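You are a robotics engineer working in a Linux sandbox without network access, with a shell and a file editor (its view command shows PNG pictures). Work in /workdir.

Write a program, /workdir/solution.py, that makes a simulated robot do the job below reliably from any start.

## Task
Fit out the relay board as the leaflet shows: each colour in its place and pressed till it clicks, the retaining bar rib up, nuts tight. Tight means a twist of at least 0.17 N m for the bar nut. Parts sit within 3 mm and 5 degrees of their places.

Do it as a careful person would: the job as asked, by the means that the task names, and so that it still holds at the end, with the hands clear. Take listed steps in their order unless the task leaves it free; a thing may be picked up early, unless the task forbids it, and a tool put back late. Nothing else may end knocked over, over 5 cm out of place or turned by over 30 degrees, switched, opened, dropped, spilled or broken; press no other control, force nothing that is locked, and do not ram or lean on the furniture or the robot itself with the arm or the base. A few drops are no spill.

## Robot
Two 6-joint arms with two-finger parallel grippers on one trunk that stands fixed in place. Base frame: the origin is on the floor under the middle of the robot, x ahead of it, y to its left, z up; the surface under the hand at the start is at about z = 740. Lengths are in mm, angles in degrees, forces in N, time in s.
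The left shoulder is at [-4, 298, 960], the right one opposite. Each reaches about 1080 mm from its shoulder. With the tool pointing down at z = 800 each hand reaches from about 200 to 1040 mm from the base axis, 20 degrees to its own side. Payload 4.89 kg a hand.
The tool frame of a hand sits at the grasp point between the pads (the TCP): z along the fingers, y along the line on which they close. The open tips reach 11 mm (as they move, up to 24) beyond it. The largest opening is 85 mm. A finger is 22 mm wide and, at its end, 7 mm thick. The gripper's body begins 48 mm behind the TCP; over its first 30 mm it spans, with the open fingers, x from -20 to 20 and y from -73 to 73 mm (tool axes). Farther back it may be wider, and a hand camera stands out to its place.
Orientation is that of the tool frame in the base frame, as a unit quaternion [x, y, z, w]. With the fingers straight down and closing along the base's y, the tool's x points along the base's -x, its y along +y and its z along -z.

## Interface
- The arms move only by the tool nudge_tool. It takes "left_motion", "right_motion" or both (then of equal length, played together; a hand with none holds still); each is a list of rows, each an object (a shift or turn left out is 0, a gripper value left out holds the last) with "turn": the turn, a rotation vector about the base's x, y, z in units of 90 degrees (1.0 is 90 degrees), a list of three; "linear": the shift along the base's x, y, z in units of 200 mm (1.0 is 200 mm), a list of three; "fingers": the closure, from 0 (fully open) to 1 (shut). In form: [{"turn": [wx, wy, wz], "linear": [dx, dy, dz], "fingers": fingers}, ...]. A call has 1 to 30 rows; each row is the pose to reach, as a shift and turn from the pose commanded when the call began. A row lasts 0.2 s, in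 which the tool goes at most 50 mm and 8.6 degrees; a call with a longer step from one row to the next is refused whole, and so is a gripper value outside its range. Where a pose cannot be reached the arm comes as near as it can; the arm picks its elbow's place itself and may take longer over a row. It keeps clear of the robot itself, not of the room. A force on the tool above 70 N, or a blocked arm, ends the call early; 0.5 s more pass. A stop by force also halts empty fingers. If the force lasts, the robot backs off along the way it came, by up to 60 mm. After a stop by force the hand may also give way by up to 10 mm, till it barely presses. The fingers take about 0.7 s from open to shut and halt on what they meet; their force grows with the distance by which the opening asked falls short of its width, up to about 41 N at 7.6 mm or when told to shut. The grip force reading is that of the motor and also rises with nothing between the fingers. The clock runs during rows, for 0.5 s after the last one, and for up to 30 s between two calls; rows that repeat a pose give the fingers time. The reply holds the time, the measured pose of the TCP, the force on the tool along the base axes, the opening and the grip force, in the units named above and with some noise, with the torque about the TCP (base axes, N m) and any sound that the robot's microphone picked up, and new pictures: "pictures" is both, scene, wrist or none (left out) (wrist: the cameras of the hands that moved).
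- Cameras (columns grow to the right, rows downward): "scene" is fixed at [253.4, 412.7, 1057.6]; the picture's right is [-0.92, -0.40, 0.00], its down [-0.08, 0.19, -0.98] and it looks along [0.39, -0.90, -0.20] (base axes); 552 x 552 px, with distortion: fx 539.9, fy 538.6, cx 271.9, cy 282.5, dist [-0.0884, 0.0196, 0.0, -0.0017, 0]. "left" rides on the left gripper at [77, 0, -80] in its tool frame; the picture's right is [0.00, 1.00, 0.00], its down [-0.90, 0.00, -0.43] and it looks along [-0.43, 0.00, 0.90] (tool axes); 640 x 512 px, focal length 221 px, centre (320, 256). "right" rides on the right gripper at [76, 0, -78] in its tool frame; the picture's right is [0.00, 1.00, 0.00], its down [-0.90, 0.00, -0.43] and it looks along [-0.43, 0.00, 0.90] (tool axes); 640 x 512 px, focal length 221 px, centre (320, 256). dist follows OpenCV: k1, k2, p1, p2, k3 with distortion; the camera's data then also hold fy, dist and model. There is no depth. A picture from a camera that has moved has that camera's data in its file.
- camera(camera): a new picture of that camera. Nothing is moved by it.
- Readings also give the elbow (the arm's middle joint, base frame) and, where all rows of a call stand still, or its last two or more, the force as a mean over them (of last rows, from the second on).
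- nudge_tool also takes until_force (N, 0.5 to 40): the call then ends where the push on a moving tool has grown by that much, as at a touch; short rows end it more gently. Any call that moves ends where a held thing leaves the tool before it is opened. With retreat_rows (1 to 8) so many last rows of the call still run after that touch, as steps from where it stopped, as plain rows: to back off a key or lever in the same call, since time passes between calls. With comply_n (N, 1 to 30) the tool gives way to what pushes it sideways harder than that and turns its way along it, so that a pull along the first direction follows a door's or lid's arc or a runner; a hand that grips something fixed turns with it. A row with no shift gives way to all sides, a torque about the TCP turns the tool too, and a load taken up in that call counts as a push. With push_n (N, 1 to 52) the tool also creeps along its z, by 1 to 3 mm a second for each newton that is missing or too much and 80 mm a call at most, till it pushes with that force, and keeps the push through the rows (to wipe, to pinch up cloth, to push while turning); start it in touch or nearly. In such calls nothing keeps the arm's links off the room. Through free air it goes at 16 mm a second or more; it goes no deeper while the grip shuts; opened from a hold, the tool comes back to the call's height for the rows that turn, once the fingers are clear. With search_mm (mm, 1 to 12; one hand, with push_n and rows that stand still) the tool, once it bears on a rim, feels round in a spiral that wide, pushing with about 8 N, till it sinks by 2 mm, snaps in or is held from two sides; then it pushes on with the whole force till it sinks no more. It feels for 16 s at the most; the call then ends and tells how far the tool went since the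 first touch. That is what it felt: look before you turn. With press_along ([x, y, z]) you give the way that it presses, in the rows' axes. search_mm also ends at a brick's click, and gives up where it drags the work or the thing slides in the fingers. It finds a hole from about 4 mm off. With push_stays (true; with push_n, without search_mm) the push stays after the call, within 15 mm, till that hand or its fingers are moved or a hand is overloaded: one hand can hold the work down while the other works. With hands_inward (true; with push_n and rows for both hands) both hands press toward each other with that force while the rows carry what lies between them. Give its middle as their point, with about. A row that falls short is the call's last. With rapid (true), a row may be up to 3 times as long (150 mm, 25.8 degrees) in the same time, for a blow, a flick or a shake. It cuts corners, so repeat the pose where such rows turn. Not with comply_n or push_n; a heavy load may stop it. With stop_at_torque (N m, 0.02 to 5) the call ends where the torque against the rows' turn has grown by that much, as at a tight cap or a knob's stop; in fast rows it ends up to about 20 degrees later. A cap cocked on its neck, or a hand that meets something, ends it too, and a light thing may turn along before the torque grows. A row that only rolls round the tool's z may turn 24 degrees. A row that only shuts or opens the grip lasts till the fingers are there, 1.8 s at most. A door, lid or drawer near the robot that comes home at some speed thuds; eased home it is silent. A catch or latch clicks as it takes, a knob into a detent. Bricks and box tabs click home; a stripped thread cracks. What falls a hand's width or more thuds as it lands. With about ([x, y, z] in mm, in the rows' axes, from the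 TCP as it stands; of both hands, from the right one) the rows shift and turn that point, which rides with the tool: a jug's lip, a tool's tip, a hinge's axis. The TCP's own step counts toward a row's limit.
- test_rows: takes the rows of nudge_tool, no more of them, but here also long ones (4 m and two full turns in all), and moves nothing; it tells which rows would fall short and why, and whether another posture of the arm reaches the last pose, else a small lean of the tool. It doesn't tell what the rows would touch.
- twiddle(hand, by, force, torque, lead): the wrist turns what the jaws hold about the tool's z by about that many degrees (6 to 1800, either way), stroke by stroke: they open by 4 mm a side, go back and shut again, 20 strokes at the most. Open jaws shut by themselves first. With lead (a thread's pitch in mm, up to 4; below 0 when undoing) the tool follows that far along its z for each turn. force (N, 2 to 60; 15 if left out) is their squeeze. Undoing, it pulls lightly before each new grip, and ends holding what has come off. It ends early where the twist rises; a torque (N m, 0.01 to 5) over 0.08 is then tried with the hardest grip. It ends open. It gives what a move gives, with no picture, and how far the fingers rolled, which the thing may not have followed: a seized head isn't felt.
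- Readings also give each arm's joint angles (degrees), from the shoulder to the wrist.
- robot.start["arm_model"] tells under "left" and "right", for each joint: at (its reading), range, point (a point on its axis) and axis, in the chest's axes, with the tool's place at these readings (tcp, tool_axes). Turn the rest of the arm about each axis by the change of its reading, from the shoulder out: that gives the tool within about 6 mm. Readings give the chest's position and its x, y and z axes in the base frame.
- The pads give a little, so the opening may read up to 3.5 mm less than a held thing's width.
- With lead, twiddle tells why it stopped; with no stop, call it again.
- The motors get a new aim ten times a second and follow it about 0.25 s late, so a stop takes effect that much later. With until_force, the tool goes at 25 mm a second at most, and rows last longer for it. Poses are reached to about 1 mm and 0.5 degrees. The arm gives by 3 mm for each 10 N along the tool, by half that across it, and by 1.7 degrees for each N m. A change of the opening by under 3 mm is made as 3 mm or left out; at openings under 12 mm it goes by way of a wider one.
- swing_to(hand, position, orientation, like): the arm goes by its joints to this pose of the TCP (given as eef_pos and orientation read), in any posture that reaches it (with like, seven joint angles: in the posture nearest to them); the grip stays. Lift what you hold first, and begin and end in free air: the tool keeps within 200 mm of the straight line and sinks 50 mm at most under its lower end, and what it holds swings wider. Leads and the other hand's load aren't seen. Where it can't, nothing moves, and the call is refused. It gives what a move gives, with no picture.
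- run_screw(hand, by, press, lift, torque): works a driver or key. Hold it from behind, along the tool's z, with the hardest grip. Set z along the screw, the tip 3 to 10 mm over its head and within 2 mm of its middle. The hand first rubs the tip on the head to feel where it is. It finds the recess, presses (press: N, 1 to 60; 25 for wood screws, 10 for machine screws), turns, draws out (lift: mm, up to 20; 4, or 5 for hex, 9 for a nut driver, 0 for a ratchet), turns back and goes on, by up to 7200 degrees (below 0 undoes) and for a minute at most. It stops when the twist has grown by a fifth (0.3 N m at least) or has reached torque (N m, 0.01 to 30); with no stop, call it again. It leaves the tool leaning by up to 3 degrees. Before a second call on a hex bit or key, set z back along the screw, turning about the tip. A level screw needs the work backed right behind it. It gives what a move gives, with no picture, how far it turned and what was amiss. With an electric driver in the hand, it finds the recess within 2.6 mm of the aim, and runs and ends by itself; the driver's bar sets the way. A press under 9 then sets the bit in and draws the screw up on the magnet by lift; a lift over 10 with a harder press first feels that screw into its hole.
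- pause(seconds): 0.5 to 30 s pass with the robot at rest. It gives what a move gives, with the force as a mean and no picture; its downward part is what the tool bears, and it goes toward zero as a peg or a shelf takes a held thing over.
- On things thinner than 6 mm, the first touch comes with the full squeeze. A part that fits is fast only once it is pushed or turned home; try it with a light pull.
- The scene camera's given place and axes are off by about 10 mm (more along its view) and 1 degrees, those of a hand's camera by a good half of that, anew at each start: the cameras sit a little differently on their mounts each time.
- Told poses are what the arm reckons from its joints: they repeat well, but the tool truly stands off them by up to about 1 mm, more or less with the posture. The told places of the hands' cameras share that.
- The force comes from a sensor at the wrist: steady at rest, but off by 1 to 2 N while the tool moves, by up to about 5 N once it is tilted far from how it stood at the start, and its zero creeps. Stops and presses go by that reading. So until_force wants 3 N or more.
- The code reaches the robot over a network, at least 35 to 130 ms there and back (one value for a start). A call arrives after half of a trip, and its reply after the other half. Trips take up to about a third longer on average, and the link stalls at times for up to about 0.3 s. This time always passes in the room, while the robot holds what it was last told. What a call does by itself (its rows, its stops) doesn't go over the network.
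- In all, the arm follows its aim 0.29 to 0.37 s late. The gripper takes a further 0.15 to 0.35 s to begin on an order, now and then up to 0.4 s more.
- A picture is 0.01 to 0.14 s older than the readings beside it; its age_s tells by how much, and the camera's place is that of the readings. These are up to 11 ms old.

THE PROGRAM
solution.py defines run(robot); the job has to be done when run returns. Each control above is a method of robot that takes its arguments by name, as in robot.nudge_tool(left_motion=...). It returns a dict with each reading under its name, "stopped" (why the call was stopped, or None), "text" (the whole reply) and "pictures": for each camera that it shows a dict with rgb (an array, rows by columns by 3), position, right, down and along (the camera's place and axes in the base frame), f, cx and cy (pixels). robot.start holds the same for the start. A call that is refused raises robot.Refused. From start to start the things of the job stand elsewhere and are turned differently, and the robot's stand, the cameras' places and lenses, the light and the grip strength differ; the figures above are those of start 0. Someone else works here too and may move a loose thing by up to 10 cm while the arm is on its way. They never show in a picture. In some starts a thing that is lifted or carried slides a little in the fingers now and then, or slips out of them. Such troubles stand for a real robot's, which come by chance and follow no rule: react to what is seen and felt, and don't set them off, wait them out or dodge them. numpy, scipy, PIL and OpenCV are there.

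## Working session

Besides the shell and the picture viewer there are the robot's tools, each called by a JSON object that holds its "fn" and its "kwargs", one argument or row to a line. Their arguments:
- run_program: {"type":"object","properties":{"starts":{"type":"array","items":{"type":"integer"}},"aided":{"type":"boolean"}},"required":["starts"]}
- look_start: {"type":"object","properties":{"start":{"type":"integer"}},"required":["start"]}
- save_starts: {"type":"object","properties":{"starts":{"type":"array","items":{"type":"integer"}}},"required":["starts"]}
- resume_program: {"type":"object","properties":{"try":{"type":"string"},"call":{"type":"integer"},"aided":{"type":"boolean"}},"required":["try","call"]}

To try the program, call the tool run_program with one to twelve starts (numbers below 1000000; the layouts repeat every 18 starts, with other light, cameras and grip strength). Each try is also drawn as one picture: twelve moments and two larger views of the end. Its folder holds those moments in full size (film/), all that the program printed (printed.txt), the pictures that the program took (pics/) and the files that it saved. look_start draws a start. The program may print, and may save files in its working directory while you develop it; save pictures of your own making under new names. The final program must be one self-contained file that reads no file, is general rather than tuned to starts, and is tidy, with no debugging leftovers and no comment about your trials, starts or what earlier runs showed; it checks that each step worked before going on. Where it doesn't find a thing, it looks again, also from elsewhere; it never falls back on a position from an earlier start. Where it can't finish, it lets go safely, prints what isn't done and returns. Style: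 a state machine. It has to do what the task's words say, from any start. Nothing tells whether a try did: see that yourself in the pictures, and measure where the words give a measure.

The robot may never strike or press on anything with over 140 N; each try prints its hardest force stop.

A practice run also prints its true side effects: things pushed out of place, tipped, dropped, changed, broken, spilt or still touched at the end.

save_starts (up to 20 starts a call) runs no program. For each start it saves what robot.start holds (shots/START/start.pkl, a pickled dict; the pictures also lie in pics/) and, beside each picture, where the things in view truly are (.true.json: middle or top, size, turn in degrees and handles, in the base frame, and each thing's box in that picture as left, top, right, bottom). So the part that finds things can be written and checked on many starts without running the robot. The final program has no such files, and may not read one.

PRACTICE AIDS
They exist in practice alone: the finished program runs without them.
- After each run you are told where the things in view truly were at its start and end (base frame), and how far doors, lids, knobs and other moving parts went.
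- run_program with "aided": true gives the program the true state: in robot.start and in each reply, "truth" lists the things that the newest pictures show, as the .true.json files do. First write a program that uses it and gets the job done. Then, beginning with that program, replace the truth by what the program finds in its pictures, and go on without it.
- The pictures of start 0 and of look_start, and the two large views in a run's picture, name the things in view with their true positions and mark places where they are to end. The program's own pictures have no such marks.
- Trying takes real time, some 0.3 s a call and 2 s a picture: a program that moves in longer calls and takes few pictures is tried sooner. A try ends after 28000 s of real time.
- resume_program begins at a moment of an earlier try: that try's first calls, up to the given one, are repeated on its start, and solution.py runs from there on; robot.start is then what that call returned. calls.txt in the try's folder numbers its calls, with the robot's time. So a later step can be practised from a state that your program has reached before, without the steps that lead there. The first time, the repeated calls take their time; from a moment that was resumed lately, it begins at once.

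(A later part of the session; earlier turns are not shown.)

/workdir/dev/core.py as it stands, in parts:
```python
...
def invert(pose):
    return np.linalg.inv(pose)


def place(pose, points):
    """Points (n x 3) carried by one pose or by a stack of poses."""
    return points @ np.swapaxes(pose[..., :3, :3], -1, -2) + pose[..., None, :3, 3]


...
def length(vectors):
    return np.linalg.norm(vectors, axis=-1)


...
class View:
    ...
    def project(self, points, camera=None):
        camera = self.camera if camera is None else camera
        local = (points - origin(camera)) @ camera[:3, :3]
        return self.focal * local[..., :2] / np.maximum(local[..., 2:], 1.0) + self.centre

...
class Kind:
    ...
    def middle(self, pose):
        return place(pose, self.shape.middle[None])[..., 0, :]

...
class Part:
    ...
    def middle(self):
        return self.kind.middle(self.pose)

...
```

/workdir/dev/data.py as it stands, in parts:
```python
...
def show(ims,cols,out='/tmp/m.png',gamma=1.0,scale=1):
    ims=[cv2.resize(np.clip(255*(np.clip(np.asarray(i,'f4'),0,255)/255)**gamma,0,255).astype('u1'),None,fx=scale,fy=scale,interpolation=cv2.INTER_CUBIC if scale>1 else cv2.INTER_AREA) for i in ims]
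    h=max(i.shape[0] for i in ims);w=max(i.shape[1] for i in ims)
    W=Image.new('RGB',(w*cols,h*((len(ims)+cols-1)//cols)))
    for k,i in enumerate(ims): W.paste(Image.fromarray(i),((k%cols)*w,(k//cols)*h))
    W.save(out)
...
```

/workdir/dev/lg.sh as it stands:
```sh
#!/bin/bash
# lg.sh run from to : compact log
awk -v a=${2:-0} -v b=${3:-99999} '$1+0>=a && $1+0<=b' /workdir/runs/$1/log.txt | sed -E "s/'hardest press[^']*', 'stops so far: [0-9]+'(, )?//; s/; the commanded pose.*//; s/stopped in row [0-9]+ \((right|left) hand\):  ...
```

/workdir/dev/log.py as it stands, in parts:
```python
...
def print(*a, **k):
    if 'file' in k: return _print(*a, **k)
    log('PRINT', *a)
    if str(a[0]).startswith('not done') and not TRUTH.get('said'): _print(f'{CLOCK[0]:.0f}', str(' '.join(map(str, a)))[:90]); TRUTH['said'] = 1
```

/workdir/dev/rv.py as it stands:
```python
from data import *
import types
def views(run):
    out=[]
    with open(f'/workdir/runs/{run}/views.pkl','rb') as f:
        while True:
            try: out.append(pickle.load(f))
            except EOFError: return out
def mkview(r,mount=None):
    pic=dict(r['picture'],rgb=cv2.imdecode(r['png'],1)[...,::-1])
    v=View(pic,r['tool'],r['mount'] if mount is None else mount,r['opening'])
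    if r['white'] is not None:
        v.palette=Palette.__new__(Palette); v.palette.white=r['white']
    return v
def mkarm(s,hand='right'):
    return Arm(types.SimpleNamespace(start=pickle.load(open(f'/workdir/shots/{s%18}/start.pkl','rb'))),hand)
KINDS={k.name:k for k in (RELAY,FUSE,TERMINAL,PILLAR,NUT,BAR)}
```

View /tmp/m.png

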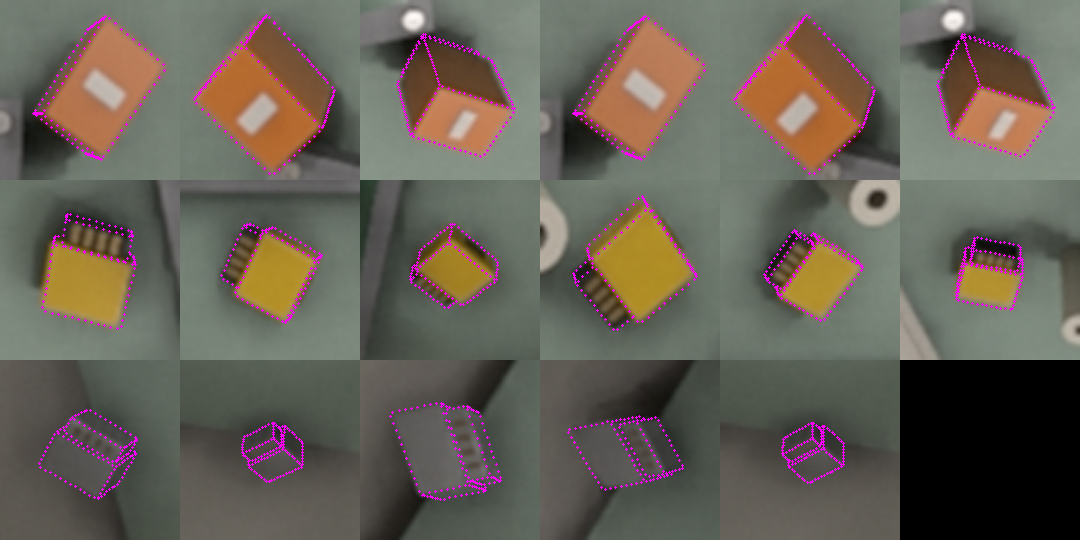

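```bash
cd /workdir && cat > dev/t5.py <<'EOF'
from rv import *
ims=[]
def crop(v,p,r=22,S=5):
    c=np.round(v.project(np.array([p],float))[0]).astype(int)
    return cv2.resize(np.pad(v.rgb,((400,400),(400,400),(0,0)))[c[1]+400-r:c[1]+400+r,c[0]+400-r:c[0]+400+r],None,fx=S,fy=S,interpolation=cv2.INTER_CUBIC)
for run,ns in (('017_start111',(194,197,204,207,201)),('017_start117',(111,118,120,123,126))):
    R=views(run)
    for n in ns:
        r=R[n]; mid=KINDS['nut'].middle(r['part'][2])
        print(n,[(t['centre'],t['tilt']) for t in r['truth'] if 'nut' in t['name']],mid)
        ims.append(crop(mkview(r),mid,30,4))
show(ims,5,gamma=0.6)
R=views('017_start125')
for n in (119,125,127): print([t for t in R[n]['truth'] if 'grey' in t['name']])
for run in ('017_start123','017_start124','017_start111'):
    print([(t['name'],t['tilt']) for t in views(run)[-1]['truth'] if t['tilt']>3])
EOF
dev/py dev/t5.py
```

```text
194 [([705.0, -583.0, 748.0], 0), ([783.0, -422.0, 748.0], 0)] [ 782.23 -421.55  747.88]
197 [([705.0, -583.0, 748.0], 0), ([672.0, -202.0, 812.0], 0)] [ 704.84 -582.95  747.88]
204 [([721.0, -454.0, 748.0], 180), ([672.0, -202.0, 812.0], 0)] [ 720.43 -454.08  747.88]
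207 [([670.0, -510.0, 748.0], 180), ([672.0, -202.0, 812.0], 0)] [ 670.13 -510.68  747.88]
201 [([721.0, -454.0, 748.0], 180), ([672.0, -202.0, 812.0], 0)] [ 719.88 -454.3   747.92]
111 [([747.0, -513.0, 748.0], 0), ([757.0, -558.0, 748.0], 0)] [ 746.26 -513.7   748.41]
118 [([800.0, -294.0, 752.0], 90), ([757.0, -558.0, 748.0], 0)] [ 799.83 -294.04  752.56]
120 [([671.0, -91.0, 748.0], 180), ([757.0, -558.0, 748.0], 0)] [670.9  -91.21 748.41]
123 [] [ 650.85 -111.16  748.41]
126 [([650.0, -111.0, 748.0], 180), ([757.0, -558.0, 748.0], 0)] [ 650.85 -111.16  748.41]
[{'name': 'grey terminal block', 'centre': [571.0, -337.0, 752.0], 'size': [23.0, 16.0, 24.0], 'yaw': 13.0, 'tilt': 180, 'foot_top_z': [740.0, 764.0]}]
[{'name': 'grey terminal block', 'centre': [571.0, -337.0, 752.0], 'size': [23.0, 16.0, 24.0], 'yaw': 13.0, 'tilt': 180, 'foot_top_z': [740.0, 764.0]}]
[{'name': 'grey terminal block', 'centre': [581.0, -128.0, 748.0], 'size': [23.0, 16.0, 24.0], 'yaw': -166.0, 'tilt': 90, 'foot_top_z': [740.0, 756.0]}]
[('orange relay', 5)]
[]
[('bar nut', 180)]
```

View /tmp/m.png

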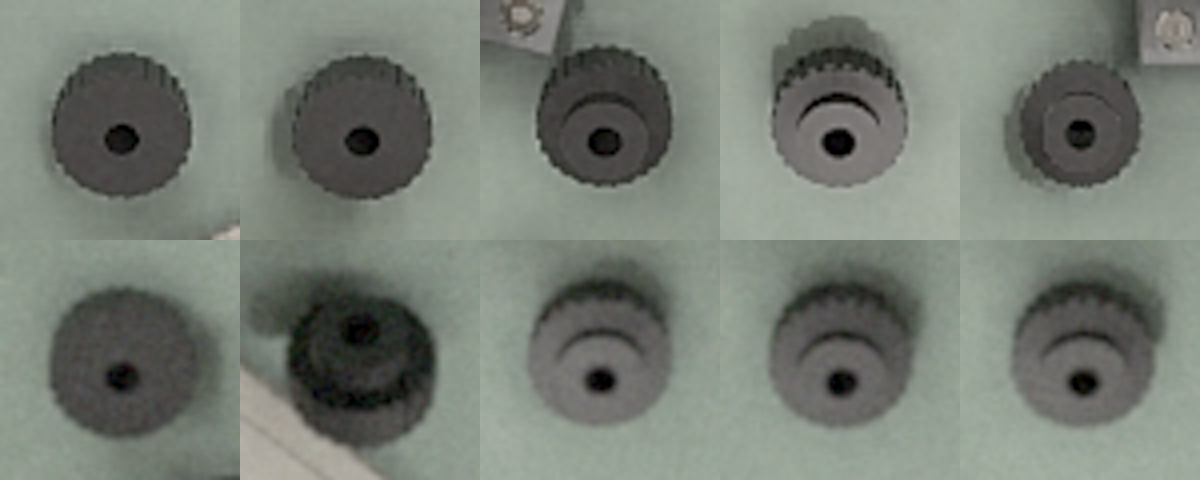

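```bash
cd /workdir && cat > dev/tilts.py <<'EOF'
from rv import *
import sys
for run in sys.argv[1:]:
    hist={}
    for r in views(run):
        if not r.get('parts') or not r['truth']: continue
        for k,c,pose,flat,fitted,held in r['parts']:
            if not fitted: continue
            mid=KINDS[k].middle(pose); ts=[t for t in r['truth'] if 'tilt' in t and length(mid-t['centre'])<6]
            if ts:
                h=hist.setdefault((k[0],tuple(place(invert(r['board']),mid[None])[0].round()[:2].astype(int).tolist())),[])
                if not h or h[-1][1]!=ts[0]['tilt']: h.append((round(r['clock']),ts[0]['tilt']))
    print(run,' '.join(k[0]+':'+'>'.join(f'{t}' if len(h)==1 else f'{t}@{c}' for c,t in h) for k,h in hist.items()))
EOF
dev/py dev/tilts.py 017_start{109,111,113,117,123,124,125}; dev/lg.sh 017_start123 195 300; grep -ah " fit .* off" runs/017_start*/log.txt | sed -E 's/ +/ /g' | awk '{print $4,$0}' | sed -E 's/^([a-z]+).*off \[ ?([^]]*)\].*/\1 \2/' | sort | awk '{a[$1]=a[$1]" "$2"/"$3"/"$4} END{for(k in a)print k":"a[k]}'
```

```text
017_start109 r:1@377>2@462 r:0 r:0 r:1 f:0 f:1 f:1 t:0 t:1 t:1 t:1
017_start111 r:1@142>2@1812 r:1 r:1 r:1 f:0 f:2 f:1 t:1 t:1 t:1 t:1 p:0 p:0 b:0 n:0
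017_start113 r:0 r:2 r:1 r:3 f:1 f:1 f:2 t:1 t:3 t:2 t:1 p:0
017_start117 r:1 r:0 r:0 r:0 f:0 f:0 f:1 t:1 t:1 t:0 t:0 p:180 p:0 b:0
017_start123 r:5 r:0 r:0 r:0 f:0 f:1 f:0 t:1 t:0 t:1 t:0 p:0 p:0 b:0 n:0 n:0
017_start124 r:2@238>1@1467>0@1543 r:1 r:1 r:1 f:1 f:2 f:1 t:1 t:3 t:1 t:1 p:0 p:0 b:0 n:0 n:0
017_start125 r:1 r:3 r:1 r:1 f:1@770>0@891 f:1 f:1 t:1 t:1
 199.0 DROP orange relay at [41.6 71.7 105.6]
 216.4 find_stray orange relay v30 1.30 at [99 39.4 14.8] z-row [0.98, 0.01, -0.22] err [-0.3 -0.5 0.1]
 233.6 fit_flat orange relay v33 1.12 at [101.8 39.7 10.5] z-row [1.0, 0.0, 0.0] err [2.4 -0.2 -4.2]
 233.6 fit_freely orange relay v33 1.30 at [99 39.3 15.6] z-row [0.97, 0.02, -0.23] err [-0.4 -0.6 0.9]
 233.6 study flat False #71
 233.6 choose orange relay at [99 39 16] up -0.2 w28 gap8 lean 17>30 to [34 186] up 0 #71
 241.0 refine approach relay v36 1.31 shift [-0 -0 0] turn [0.1 0.1 0.7] err [-0.4 -0.6 0.8]
 259.1 refine carry relay v37 1.36 shift [-1.1 -0 2.2] turn [-0 1.2 -0] err [-0.8 1.1 0.1]
 266.4  [657.8 -167 773.7] op 27.9 F [-0.1, 0.6, 0.2] ["TOUCH
 270.1 choose orange relay at [20 200 10] up 0.0 w28 gap8 lean 40>50 to [-100 180] up 1 #82
 274.2 refine approach relay v38 1.43 shift [0.2 0.6 0] turn [0 -0 0.6] err [1.3 -0.1 0.8]
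 292.4 refine carry relay v39 1.32 shift [0.1 -0 -0.4] turn [-0 -0.8 0] err [0.7 0.6 -0.2]
pillar: 0.1/0.3/0.4 0.1/0.6/-0.4 0.3/0.9/0.3 0.3/1.6/-0.1 0.5/1./0.6 0.7/1.5/0.2 0.9/0.1/0.2 1.1/-0./0.2 1.1/1.5/0. 1.3/1.4/-0.1 1.7/-0.3/-0.1
terminal: -0.7/0.9/4.3 0.3/0.8/3.2 0.5/1.3/3.4 1.2/0.6/0.5 1.2/0.8/-1.3 1.3/-0.4/3.6 1.4/0.8/2.4 1.7/0.5/3.7 1.8/-0.4/3.9 1.8/0.9/0.9 1.9/0.2/0.5 1.9/0.3/1. 1.9/0.8/0.3 2./1.7/0.6 2.1/1.2/0.7 2.2/0.1/0.5 2.2/0.6/0.2 2.2/0.6/0.5 2.2/0.8/0.7 2.2/1.4/0.1 2.3/0.1/3.2 2.3/0.5/0.6 2.7/0.8/0.5 2.8/0.8/0. 2.8/0.9/0.9 3.2/0.7/0.1
relay: -0./0.9/2.2 -0.1/0.3/11.7 -0.1/1.2/-0.7 -0.2/1.5/-0.2 -0.3/-0.5/11.8 -0.4/1.5/-0. -0.5/0.2/-0.2 -0.5/0.6/2.5 -0.8/2.1/0. -1.7/0.3/0.5 -1.9/1.4/0.3 -2.9/0.9/3.2 -3./1.9/-0.2 0.3/-1.5/0.3 0.3/1.3/-0.1 0.4/-2.4/-0.7 0.4/0.9/6. 0.5/-1./-0.1 0.9/0.9/0.5 1.1/-1.4/-0.3 1.1/-1.4/0.3 1.5/-1.4/-0.2 1.5/0.3/10.8 1.6/-0.1/0.5 1.9/-1.7/0.1 2.2/-0.2/-0.1 2.5/-0.9/0. 3.1/-5./9.6
nut: -0.1/0.2/-5.9 0.1/0.5/-6.2 0.2/0.4/-5.2 0.2/0.6/-7.5 1.1/1.1/-6. 2.3/1.8/-4.4 2.6/1.4/-5.6 2.9/0.6/0.2 2.9/0.8/-5.2 3./0.5/-0.2 3.1/0.5/0. 3.1/0.7/0. 3.1/1.2/-5.1 3.3/0.8/-0.3 3.3/1.1/-0.1 3.4/1.3/-0.5 3.7/1.5/-5.7 3.7/1.9/-5.4 4./1./-5.2
fuse: 0.4/0.8/-0.7 0.4/1.5/0.2 0.9/-0.2/5.8 0.9/0.9/5. 1./0.6/0.7 1.1/1.3/0.4 1.3/0.7/3.7 1.3/1.9/0.1 1.4/0.5/0.5 1.4/0.6/0.4 1.4/1./-0. 1.5/0.4/5.3 1.6/-0.1/0.2 1.7/0.8/0.6 1.8/0.8/5. 1.9/0.2/0.5 1.9/1.8/0.6 2.3/0.7/5. 2.7/0.1/0.3 2.8/0.2/0.2 3./1.3/0.8
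bar: -0.5/1.3/0.2 0.6/0.3/-5.3 0.7/0./0.1 1.6/-0.6/-0.5
```

```bash
cd /workdir; ls; ls dev dev/src; wc -l dev/src/*; cat dev/build.sh; free -m; nproc
```

```text
bak
data
dev
pics
runs
shots
solution.py
start0
dev:
base.py
bg.py
board0.pkl
build.sh
collect.py
core.py
data.py
dbg.py
dbg2.py
det.py
det2.py
ed.py
exp_common.py
fitboard.py
lg.sh
log.py
mont.py
plan_test.py
py
rv.py
shots.py
showmap.py
slides.py
src
stress.py
t1.py
t2.py
t3.py
t4.py
t5.py
t6.py
t7.py
tilts.py
v.py

dev/src:
10_geometry.py
20_arm.py
30_view.py
40_board.py
45_colour.py
50_parts.py
52_fit.py
55_map.py
60_plan.py
65_grips.py
70_bench.py
80_job.py
  125 dev/src/10_geometry.py
  207 dev/src/20_arm.py
   93 dev/src/30_view.py
  142 dev/src/40_board.py
   47 dev/src/45_colour.py
  150 dev/src/50_parts.py
  131 dev/src/52_fit.py
  213 dev/src/55_map.py
  121 dev/src/60_plan.py
  213 dev/src/65_grips.py
  222 dev/src/70_bench.py
  411 dev/src/80_job.py
 2075 total
#!/bin/bash
# usage: build.sh [extra.py]   -> solution.py (with the extra appended) and dev/core.py
cd /workdir
cat dev/src/*.py > dev/core.py
cat dev/core.py "$@" > solution.py
               total        used        free      shared  buff/cache   available
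Mem:            3984         346        2921          13         945        3638
Swap:              0           0           0
2
```

```bash
cd /workdir; cat dev/src/00* dev/src/10_geometry.py dev/src/20_arm.py dev/src/30_view.py
```

```text
"""Fit out the relay board as its leaflet shows.

One arm does the job and the other is parked.  The board is found first and serves to calibrate
the hand camera.  The table is then surveyed, and a state machine takes the leaflet's steps in
their order: look at the part, stand it up on a free spot if it needs that, take it from above,
fit it, and check the result.  Lengths are in mm and angles in degrees; poses are 4 x 4 matrices.
"""
import collections
import functools
import itertools
import math
from dataclasses import dataclass, field

import cv2
import numpy as np
from scipy import ndimage
from scipy.optimize import least_squares
from scipy.spatial.transform import Rotation


# ---------------------------------------------------------------------------------- geometry

X, Y, Z = np.eye(3)


class Trouble(Exception):
    """A step did not work."""


def shift(x=0.0, y=0.0, z=0.0):
    """Pure translations; the arguments broadcast."""
    offset = np.stack(np.broadcast_arrays(x, y, z), -1)
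    pose = np.tile(np.eye(4), offset.shape[:-1] + (1, 1))
    pose[..., :3, 3] = offset
    return pose


def spin(vector):
    """Pure rotations from rotation vectors."""
    vector = np.asarray(vector, float)
    pose = np.tile(np.eye(4), vector.shape[:-1] + (1, 1))
    matrix = Rotation.from_rotvec(vector.reshape(-1, 3), degrees=True).as_matrix()
    pose[..., :3, :3] = matrix.reshape(vector.shape[:-1] + (3, 3))
    return pose


def turn(axis, angle):
    """Pure rotations about one axis; the angle broadcasts."""
    return spin(np.asarray(angle, float)[..., None] * axis)


def frame(x_axis, y_axis, z_axis, origin):
    pose = shift(*np.moveaxis(np.asarray(origin, float), -1, 0))
    pose[..., :3, :3] = np.stack([x_axis, y_axis, z_axis], -1)
    return pose


def invert(pose):
    return np.linalg.inv(pose)


def place(pose, points):
    """Points (n x 3) carried by one pose or by a stack of poses."""
    return points @ np.swapaxes(pose[..., :3, :3], -1, -2) + pose[..., None, :3, 3]


def origin(pose):
    return pose[..., :3, 3]


def heading(pose):
    return np.degrees(np.arctan2(pose[..., 1, 0], pose[..., 0, 0]))


def turn_between(first, second):
    """The rotation vector that leads from one pose to the other."""
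    return Rotation.from_matrix(second[:3, :3] @ first[:3, :3].T).as_rotvec(degrees=True)


def wrap(angle):
    return (angle + 180) % 360 - 180


def length(vectors):
    return np.linalg.norm(vectors, axis=-1)


def unit(vectors):
    return vectors / np.maximum(length(vectors)[..., None], 1e-9)


def dot(first, second):
    return (first * second).sum(-1)


def grid(*axes):
    """Every combination of the given values, as one array for each axis."""
    return [axis.ravel() for axis in np.meshgrid(*axes, indexing='ij')]


def rectangle(half_x, half_y, z=0.0):
    return np.array([[-half_x, -half_y, z], [half_x, -half_y, z],
                     [half_x, half_y, z], [-half_x, half_y, z]])


def circle(radius, z=0.0, sides=20):
    angles = np.arange(sides) * 2 * np.pi / sides
    return np.c_[radius * np.cos(angles), radius * np.sin(angles), np.full(sides, z)]


def skin(first, second, spacing):
    """Points all over the convex solid that lies between two matching outlines."""
    def line(a, b):
        return np.linspace(a, b, math.ceil(length(b - a).max() / spacing) + 1)

    patches = [line(line(first[k - 1], first[k]), np.linspace(
        second[k - 1], second[k], len(line(first[k - 1], first[k])))) for k in range(len(first))]
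    for outline in (first, second):
        rim = np.vstack([line(outline[k - 1], outline[k]) for k in range(len(outline))])
        patches.append(line(rim, np.broadcast_to(outline.mean(0), rim.shape)))
    points = np.vstack([patch.reshape(-1, 3) for patch in patches])
    return points[np.unique(np.round(points / (0.6 * spacing)), axis=0, return_index=True)[1]]


DOWN = turn(Y, 180.0)


# -------------------------------------------------------------------------------------- arms

FULL_OPENING = 85.0


def tip_reach(opening):
    """How far the fingertips reach beyond the TCP; the fingers ride on 57.5 mm links."""
    return math.sqrt(57.5 ** 2 - (opening / 2 - 5.7) ** 2) - 33.2


def finger_solids(opening):
    """The pads and their backs, each as the two outlines that it lies between."""
    inner, tip = opening / 2, tip_reach(opening)

    def section(half_x, near, far, z):
        return rectangle(half_x, (far - near) / 2, z) + Y * (inner + (near + far) / 2)

    solids = [(section(11, 0, 7.5, tip), section(11, 0, 7.5, tip - 38)),
              (section(8, 5, 8, tip - 14), section(13.5, 2, 20, tip - 42))]
    return solids + [(a * [1, -1, 1], b * [1, -1, 1]) for a, b in solids]


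def body_solids(opening):
    """The finger links, the gripper's body and the plug of its lead."""
    inner, tip = opening / 2, tip_reach(opening)
    link = (rectangle(19.5, 15.5, tip - 41) + Y * (inner + 16.5), rectangle(19.5, 30, -90) + Y * 39)
    return [link, (link[0] * [1, -1, 1], link[1] * [1, -1, 1]),
            (rectangle(20, 30, -48), rectangle(30, 36, -78)),
            (circle(39, -78, 12), circle(40, -150, 12)),
            (rectangle(14, 15, -82) - 43 * X, rectangle(14, 15, -122) - 43 * X)]


def camera_solid():
    """The hand camera's case, with room for how differently it may sit."""
    seat = shift(77, 0, -80) @ turn(Y, -25.5)
    return place(seat, rectangle(15, 15, 2)), place(seat, rectangle(15, 15, -38))


@functools.cache
def hand_points(opening):
    """Points all over the fingers, and all over the rest of the hand."""
    return (np.vstack([skin(*solid, 2.5) for solid in finger_solids(opening)]),
            np.vstack([skin(*solid, 8.0) for solid in body_solids(opening) + [camera_solid()]]))


class Arm:
    """One arm: its kinematics, its last readings and its motion."""

    def __init__(self, robot, hand):
        self.robot, self.hand = robot, hand
        model = robot.start['arm_model'][hand]
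        points, axes = np.array(model['point']), np.array(model['axis'])
        self.chest = frame(*np.array(robot.start['chest axes']), robot.start['chest position'])
        self.side = 1.0 if hand == 'right' else -1.0
        self.shoulder = place(self.chest, points[:1])[0]
        self.upper_arm = length(np.cross(points[3] - points[1], axes[1]))
        self.forearm = length(np.cross(points[4] - points[3], axes[1]))
        self.wrist_width = (points[5] - points[4]) @ axes[1]
        self.wrist_length = length(np.cross(points[6] - points[5], axes[6]))
        self.tool_length = (np.array(model['tcp']) - points[5]) @ np.array(model['tool_axes'][2])
        self.offset = (points[5] - points[0]) @ axes[1]
        self.limits = np.array(model['range'])[[0, 1, 3, 4, 5, 6]] + [3.0, -3.0]
        self.limits[2, 0], self.limits[4] = 12.0, (22.0, 158.0)
        self.sounds = []
        self.read(robot.start)
        picture = robot.start['pictures'][hand]
        camera = frame(picture['right'], picture['down'], picture['along'], picture['position'])
        self.told_mount = invert(self.pose) @ camera
        self.mount = self.told_mount.copy()

    # readings

    def read(self, reply):
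        self.reply = reply
        self.pose = shift(*reply[self.hand + '_eef_pos'])
        self.pose[:3, :3] = Rotation.from_quat(reply[self.hand + '_orientation']).as_matrix()
        self.opening = reply[self.hand + '_opening']
        self.sounds += [line for line in reply.get('text', '').splitlines() if line.startswith('heard')]
        return reply

    def view(self):
        """The hand camera's picture in the last reply."""
        picture = self.reply['pictures'][self.hand]
        axes = np.c_[picture['right'], picture['down'], picture['along']]
        tool = self.pose.copy()
        tool[:3, :3] = Rotation.from_matrix(axes @ self.told_mount[:3, :3].T).as_matrix()
        return View(picture, tool, self.mount, self.opening)

    # kinematics

    def wrist_axes(self, position, direction):
        """The wrist's centre, the axis of the pitch joints and the axis of joint 5."""
        centre = position - self.tool_length * direction
        out = centre - self.shoulder
        radius = np.maximum(length(out[..., :2]), abs(self.offset) + 1)
        bearing = np.arctan2(out[..., 1], out[..., 0]) - np.arcsin(self.offset / radius)
        pitch_axis = np.stack([-np.sin(bearing), np.cos(bearing), 0 * bearing], -1)
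        return centre, pitch_axis, unit(np.cross(pitch_axis, direction))

    def solve(self, pose):
        """Joint angles, whether they are in range, and points along the links."""
        direction = pose[..., :3, 2]
        centre, pitch_axis, back = self.wrist_axes(origin(pose), direction)
        ahead = np.cross(pitch_axis, Z)
        wrist_2 = centre + self.wrist_length * back
        wrist_1 = wrist_2 - self.wrist_width * pitch_axis
        out, up = dot(wrist_1 - self.shoulder, ahead), (wrist_1 - self.shoulder)[..., 2]
        cosine = (out ** 2 + up ** 2 - self.upper_arm ** 2 - self.forearm ** 2) / (
            2 * self.upper_arm * self.forearm)
        bend = np.arccos(np.clip(cosine, -1, 1))
        lift = np.arctan2(out, up) - np.arctan2(
            self.forearm * np.sin(bend), self.upper_arm + self.forearm * np.cos(bend))
        roll = np.arctan2(dot(np.cross(back, pose[..., :3, 0]), direction),
                          dot(back, pose[..., :3, 0]))
        joints = np.degrees(np.stack([
            self.side * np.arctan2(ahead[..., 1], ahead[..., 0]), lift, bend,
            lift + bend + np.arctan2(-back[..., 2], -dot(back, ahead)),
            np.arccos(np.clip(self.side * dot(pitch_axis, direction), -1, 1)),
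            self.side * roll], -1))
        in_range = ((joints > self.limits[:, 0]) & (joints < self.limits[:, 1])).all(-1)
        elbow = wrist_1 - self.forearm * (np.sin(lift + bend)[..., None] * ahead
                                          + np.cos(lift + bend)[..., None] * Z)
        ends = [(elbow, wrist_1 + 15 * unit(wrist_1 - elbow), 9),
                (wrist_1 - 45 * self.side * pitch_axis, wrist_2, 5),
                (wrist_2 + 55 * back, centre - 10 * back, 5),
                (centre - 45 * direction, centre + 70 * direction, 4)]
        links = np.concatenate([np.linspace(*link, axis=-2) for link in ends], -2)
        return joints, in_range & (cosine < 1), links

    def blend(self, first, second, fractions):
        """Poses between two poses: straight for the TCP, and even for the last joint."""
        t = np.asarray(fractions, float)[:, None]
        position = origin(first) * (1 - t) + origin(second) * t
        axis = np.cross(first[:3, 2], second[:3, 2])
        angle = math.degrees(math.atan2(length(axis), first[:3, 2] @ second[:3, 2]))
        direction = turn(unit(axis), angle * t[:, 0])[:, :3, :3] @ first[:3, 2]
        rolls = self.solve(np.array([first, second]))[0][:, 5]
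        roll = np.radians(self.side * (rolls[0] * (1 - t) + rolls[1] * t))
        back = self.wrist_axes(position, direction)[2]
        x_axis = np.cos(roll) * back + np.sin(roll) * np.cross(direction, back)
        return frame(x_axis, np.cross(direction, x_axis), direction, position)

    def trace(self, first, second, step, angle=7.5):
        """The poses after the first up to the second, in steps no longer than those given."""
        fine = self.blend(first, second, np.linspace(0, 1, 13))
        sweep = 12 * max(length(turn_between(a, b)) for a, b in zip(fine, fine[1:]))
        count = max(math.ceil(max(length(origin(second) - origin(first)) / step, sweep / angle)), 1)
        return self.blend(first, second, np.arange(1, count + 1) / count)

    # motion

    def call(self, poses, fingers=None, **options):
        """One call of nudge_tool; the poses count from the pose that was last read."""
        rows = [{'linear': ((origin(pose) - origin(self.pose)) / 200).tolist(),
                 'turn': (turn_between(self.pose, pose) / 90).tolist()} for pose in poses]
        if fingers is not None:
            rows = [dict(row, fingers=fingers) for row in rows]
        return self.read(self.robot.nudge_tool(**{self.hand + '_motion': rows}, **options))

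    def follow(self, poses, opening=None, look=False):
        """Go through poses, a row for each.  With look, come to rest and return a view."""
        poses = list(poses) + [poses[-1]] * (2 if look else 0)
        fingers = None if opening is None else closure(opening)
        while poses:
            count = len(poses) if len(poses) <= 23 else min(22, len(poses) - 4)
            batch, poses = poses[:count], poses[count:]
            options = {'pictures': 'wrist'} if look and not poses else {}
            reply = self.call(batch, fingers, **options)
            if reply['stopped']:
                raise Trouble('a move was stopped: ' + reply['stopped'])
            if length(origin(self.pose) - origin(batch[-1])) > 12:
                raise Trouble('a move fell short')
        return self.view() if look else None

    def move(self, pose, step=12.0, **options):
        """A straight move."""
        return self.follow(self.trace(self.pose, pose, step), **options)

    def set_fingers(self, opening):
        self.call([self.pose] * 3, closure(opening))

    def feel(self, pose, step, force):
        """Go toward a pose until something is met, and tell whether that happened."""
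        poses = self.trace(self.pose, pose, max(step, length(origin(pose) - origin(self.pose)) / 29))
        stop = self.call(poses, until_force=force)['stopped']
        if stop and 'force on the tool changed' not in stop:
            raise Trouble('a move was stopped: ' + stop)
        if not stop and length(origin(self.pose) - origin(pose)) > 8:
            raise Trouble('a move fell short')
        return bool(stop)

    def press(self, force, search=None):
        """Push down, perhaps after feeling so far round for the way in."""
        options = {'search_mm': search} if search else {}
        self.call([self.pose] * 5, push_n=force, press_along=[0, 0, -1], **options)

    def twiddle(self, angle, torque, lead):
        """Turn a nut stroke by stroke, and tell whether the twist rose to the torque."""
        reply = self.robot.twiddle(hand=self.hand, by=angle, force=15, torque=torque, lead=lead)
        return 'rose to the torque' in (self.read(reply)['stopped'] or '')


def closure(opening):
    return float(np.interp(opening, [0, 17.1, 27.9, 42, 63.9, FULL_OPENING],
                           [1, 0.8, 0.67, 0.5, 0.25, 0]))


# ------------------------------------------------------------------------------------- views

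def sample(image, pixels, fill=0.0):
    """An image's values at fractional pixels of any shape."""
    flat = pixels.reshape(-1, 2).astype(np.float32)
    padded = np.pad(flat, ((0, 1024 - len(flat) % 1024), (0, 0))).reshape(-1, 1024, 2)
    values = cv2.remap(image, padded, None, cv2.INTER_LINEAR, borderValue=(fill,) * 4)
    return values.reshape(-1, *image.shape[2:])[:len(flat)].reshape(
        pixels.shape[:-1] + image.shape[2:])


def fill_hull(image, pixels, value):
    """Paint the convex hull of fractional pixels."""
    hull = cv2.convexHull(np.round(np.clip(pixels, -5000, 5000) * 16).astype(np.int32))
    cv2.fillConvexPoly(image, hull, value, cv2.LINE_8, 4)


def disc(radius):
    size = 2 * int(round(radius)) + 1
    return cv2.getStructuringElement(cv2.MORPH_ELLIPSE, (size, size))


class View:
    """A picture from a hand camera, with the pose of the tool that carried it."""

    def __init__(self, picture, tool, mount, opening, palette=None):
        self.rgb = np.asarray(picture['rgb'], np.float32)
        self.focal = picture['f']
        self.centre = np.array([picture['cx'], picture['cy']]) - 0.5
        self.tool, self.opening, self.palette = tool, opening, palette
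        self.likenesses = {}
        self.ranges = None
        self.set_mount(mount)

    def set_mount(self, mount):
        """Place the camera on the tool, and work out which pixels the hand leaves free."""
        self.camera = self.tool @ mount
        self.eye = origin(self.camera)
        hand = np.zeros(self.rgb.shape[:2], np.uint8)
        for solid in finger_solids(self.opening) + body_solids(self.opening):
            fill_hull(hand, self.project(place(self.tool, np.vstack(solid))), 1)
        self.free = 1 - cv2.dilate(hand, disc(4)).astype(np.float32)

    def project(self, points, camera=None):
        camera = self.camera if camera is None else camera
        local = (points - origin(camera)) @ camera[:3, :3]
        return self.focal * local[..., :2] / np.maximum(local[..., 2:], 1.0) + self.centre

    def hide_behind(self, things):
        """From now on nothing is seen in or behind these things, each a shape with its pose."""
        ranges, rays = np.full(self.free.shape, 1e4, np.float32), self.rays
        for shape, pose in things:
            patch = np.zeros(self.free.shape, np.uint8)
            fill_hull(patch, self.project(place(pose, shape.corners)), 1)
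            local = place(invert(pose), np.vstack([self.eye, self.eye + rays[patch > 0]]))
            depth = shape.cast(local[0], local[1:])[0]
            ranges[patch > 0] = np.minimum(ranges[patch > 0], np.where(depth > 0, depth, 1e4))
        self.ranges = cv2.erode(ranges, disc(1)) - 2

    def sees(self, points):
        pixels = self.project(points)
        seen = sample(self.free, pixels) > 0.99
        if self.ranges is not None:
            seen &= length(points - self.eye) < sample(self.ranges, np.round(pixels))
        return seen

    @property
    def rays(self):
        """The direction in which each pixel looks."""
        rows, columns = np.indices(self.rgb.shape[:2], np.float32)
        local = np.stack([columns - self.centre[0], rows - self.centre[1], 0 * rows + self.focal], -1)
        return unit(local) @ self.camera[:3, :3].T

    def smooth(self):
        return cv2.GaussianBlur(self.rgb, (0, 0), 0.7)

    def tones(self):
        """The picture on a scale on which edges count alike in light and in shade."""
        tones = np.sqrt(self.smooth / self.palette.white + 0.02)
        return 2.5 * tones - 1.5 * tones.mean(-1, keepdims=True)

    def likeness(self, colour):
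        if colour not in self.likenesses:
            self.likenesses[colour] = self.palette.likeness(self.smooth, colour).astype(np.float32)
        return self.likenesses[colour]

    def part_maps(self, colour):
        """How much each pixel looks like a colour, and how little like the table."""
        return cv2.merge([self.likeness(colour), 1 - self.likeness('table')])cat: 'dev/src/00*': No such file or directory
```

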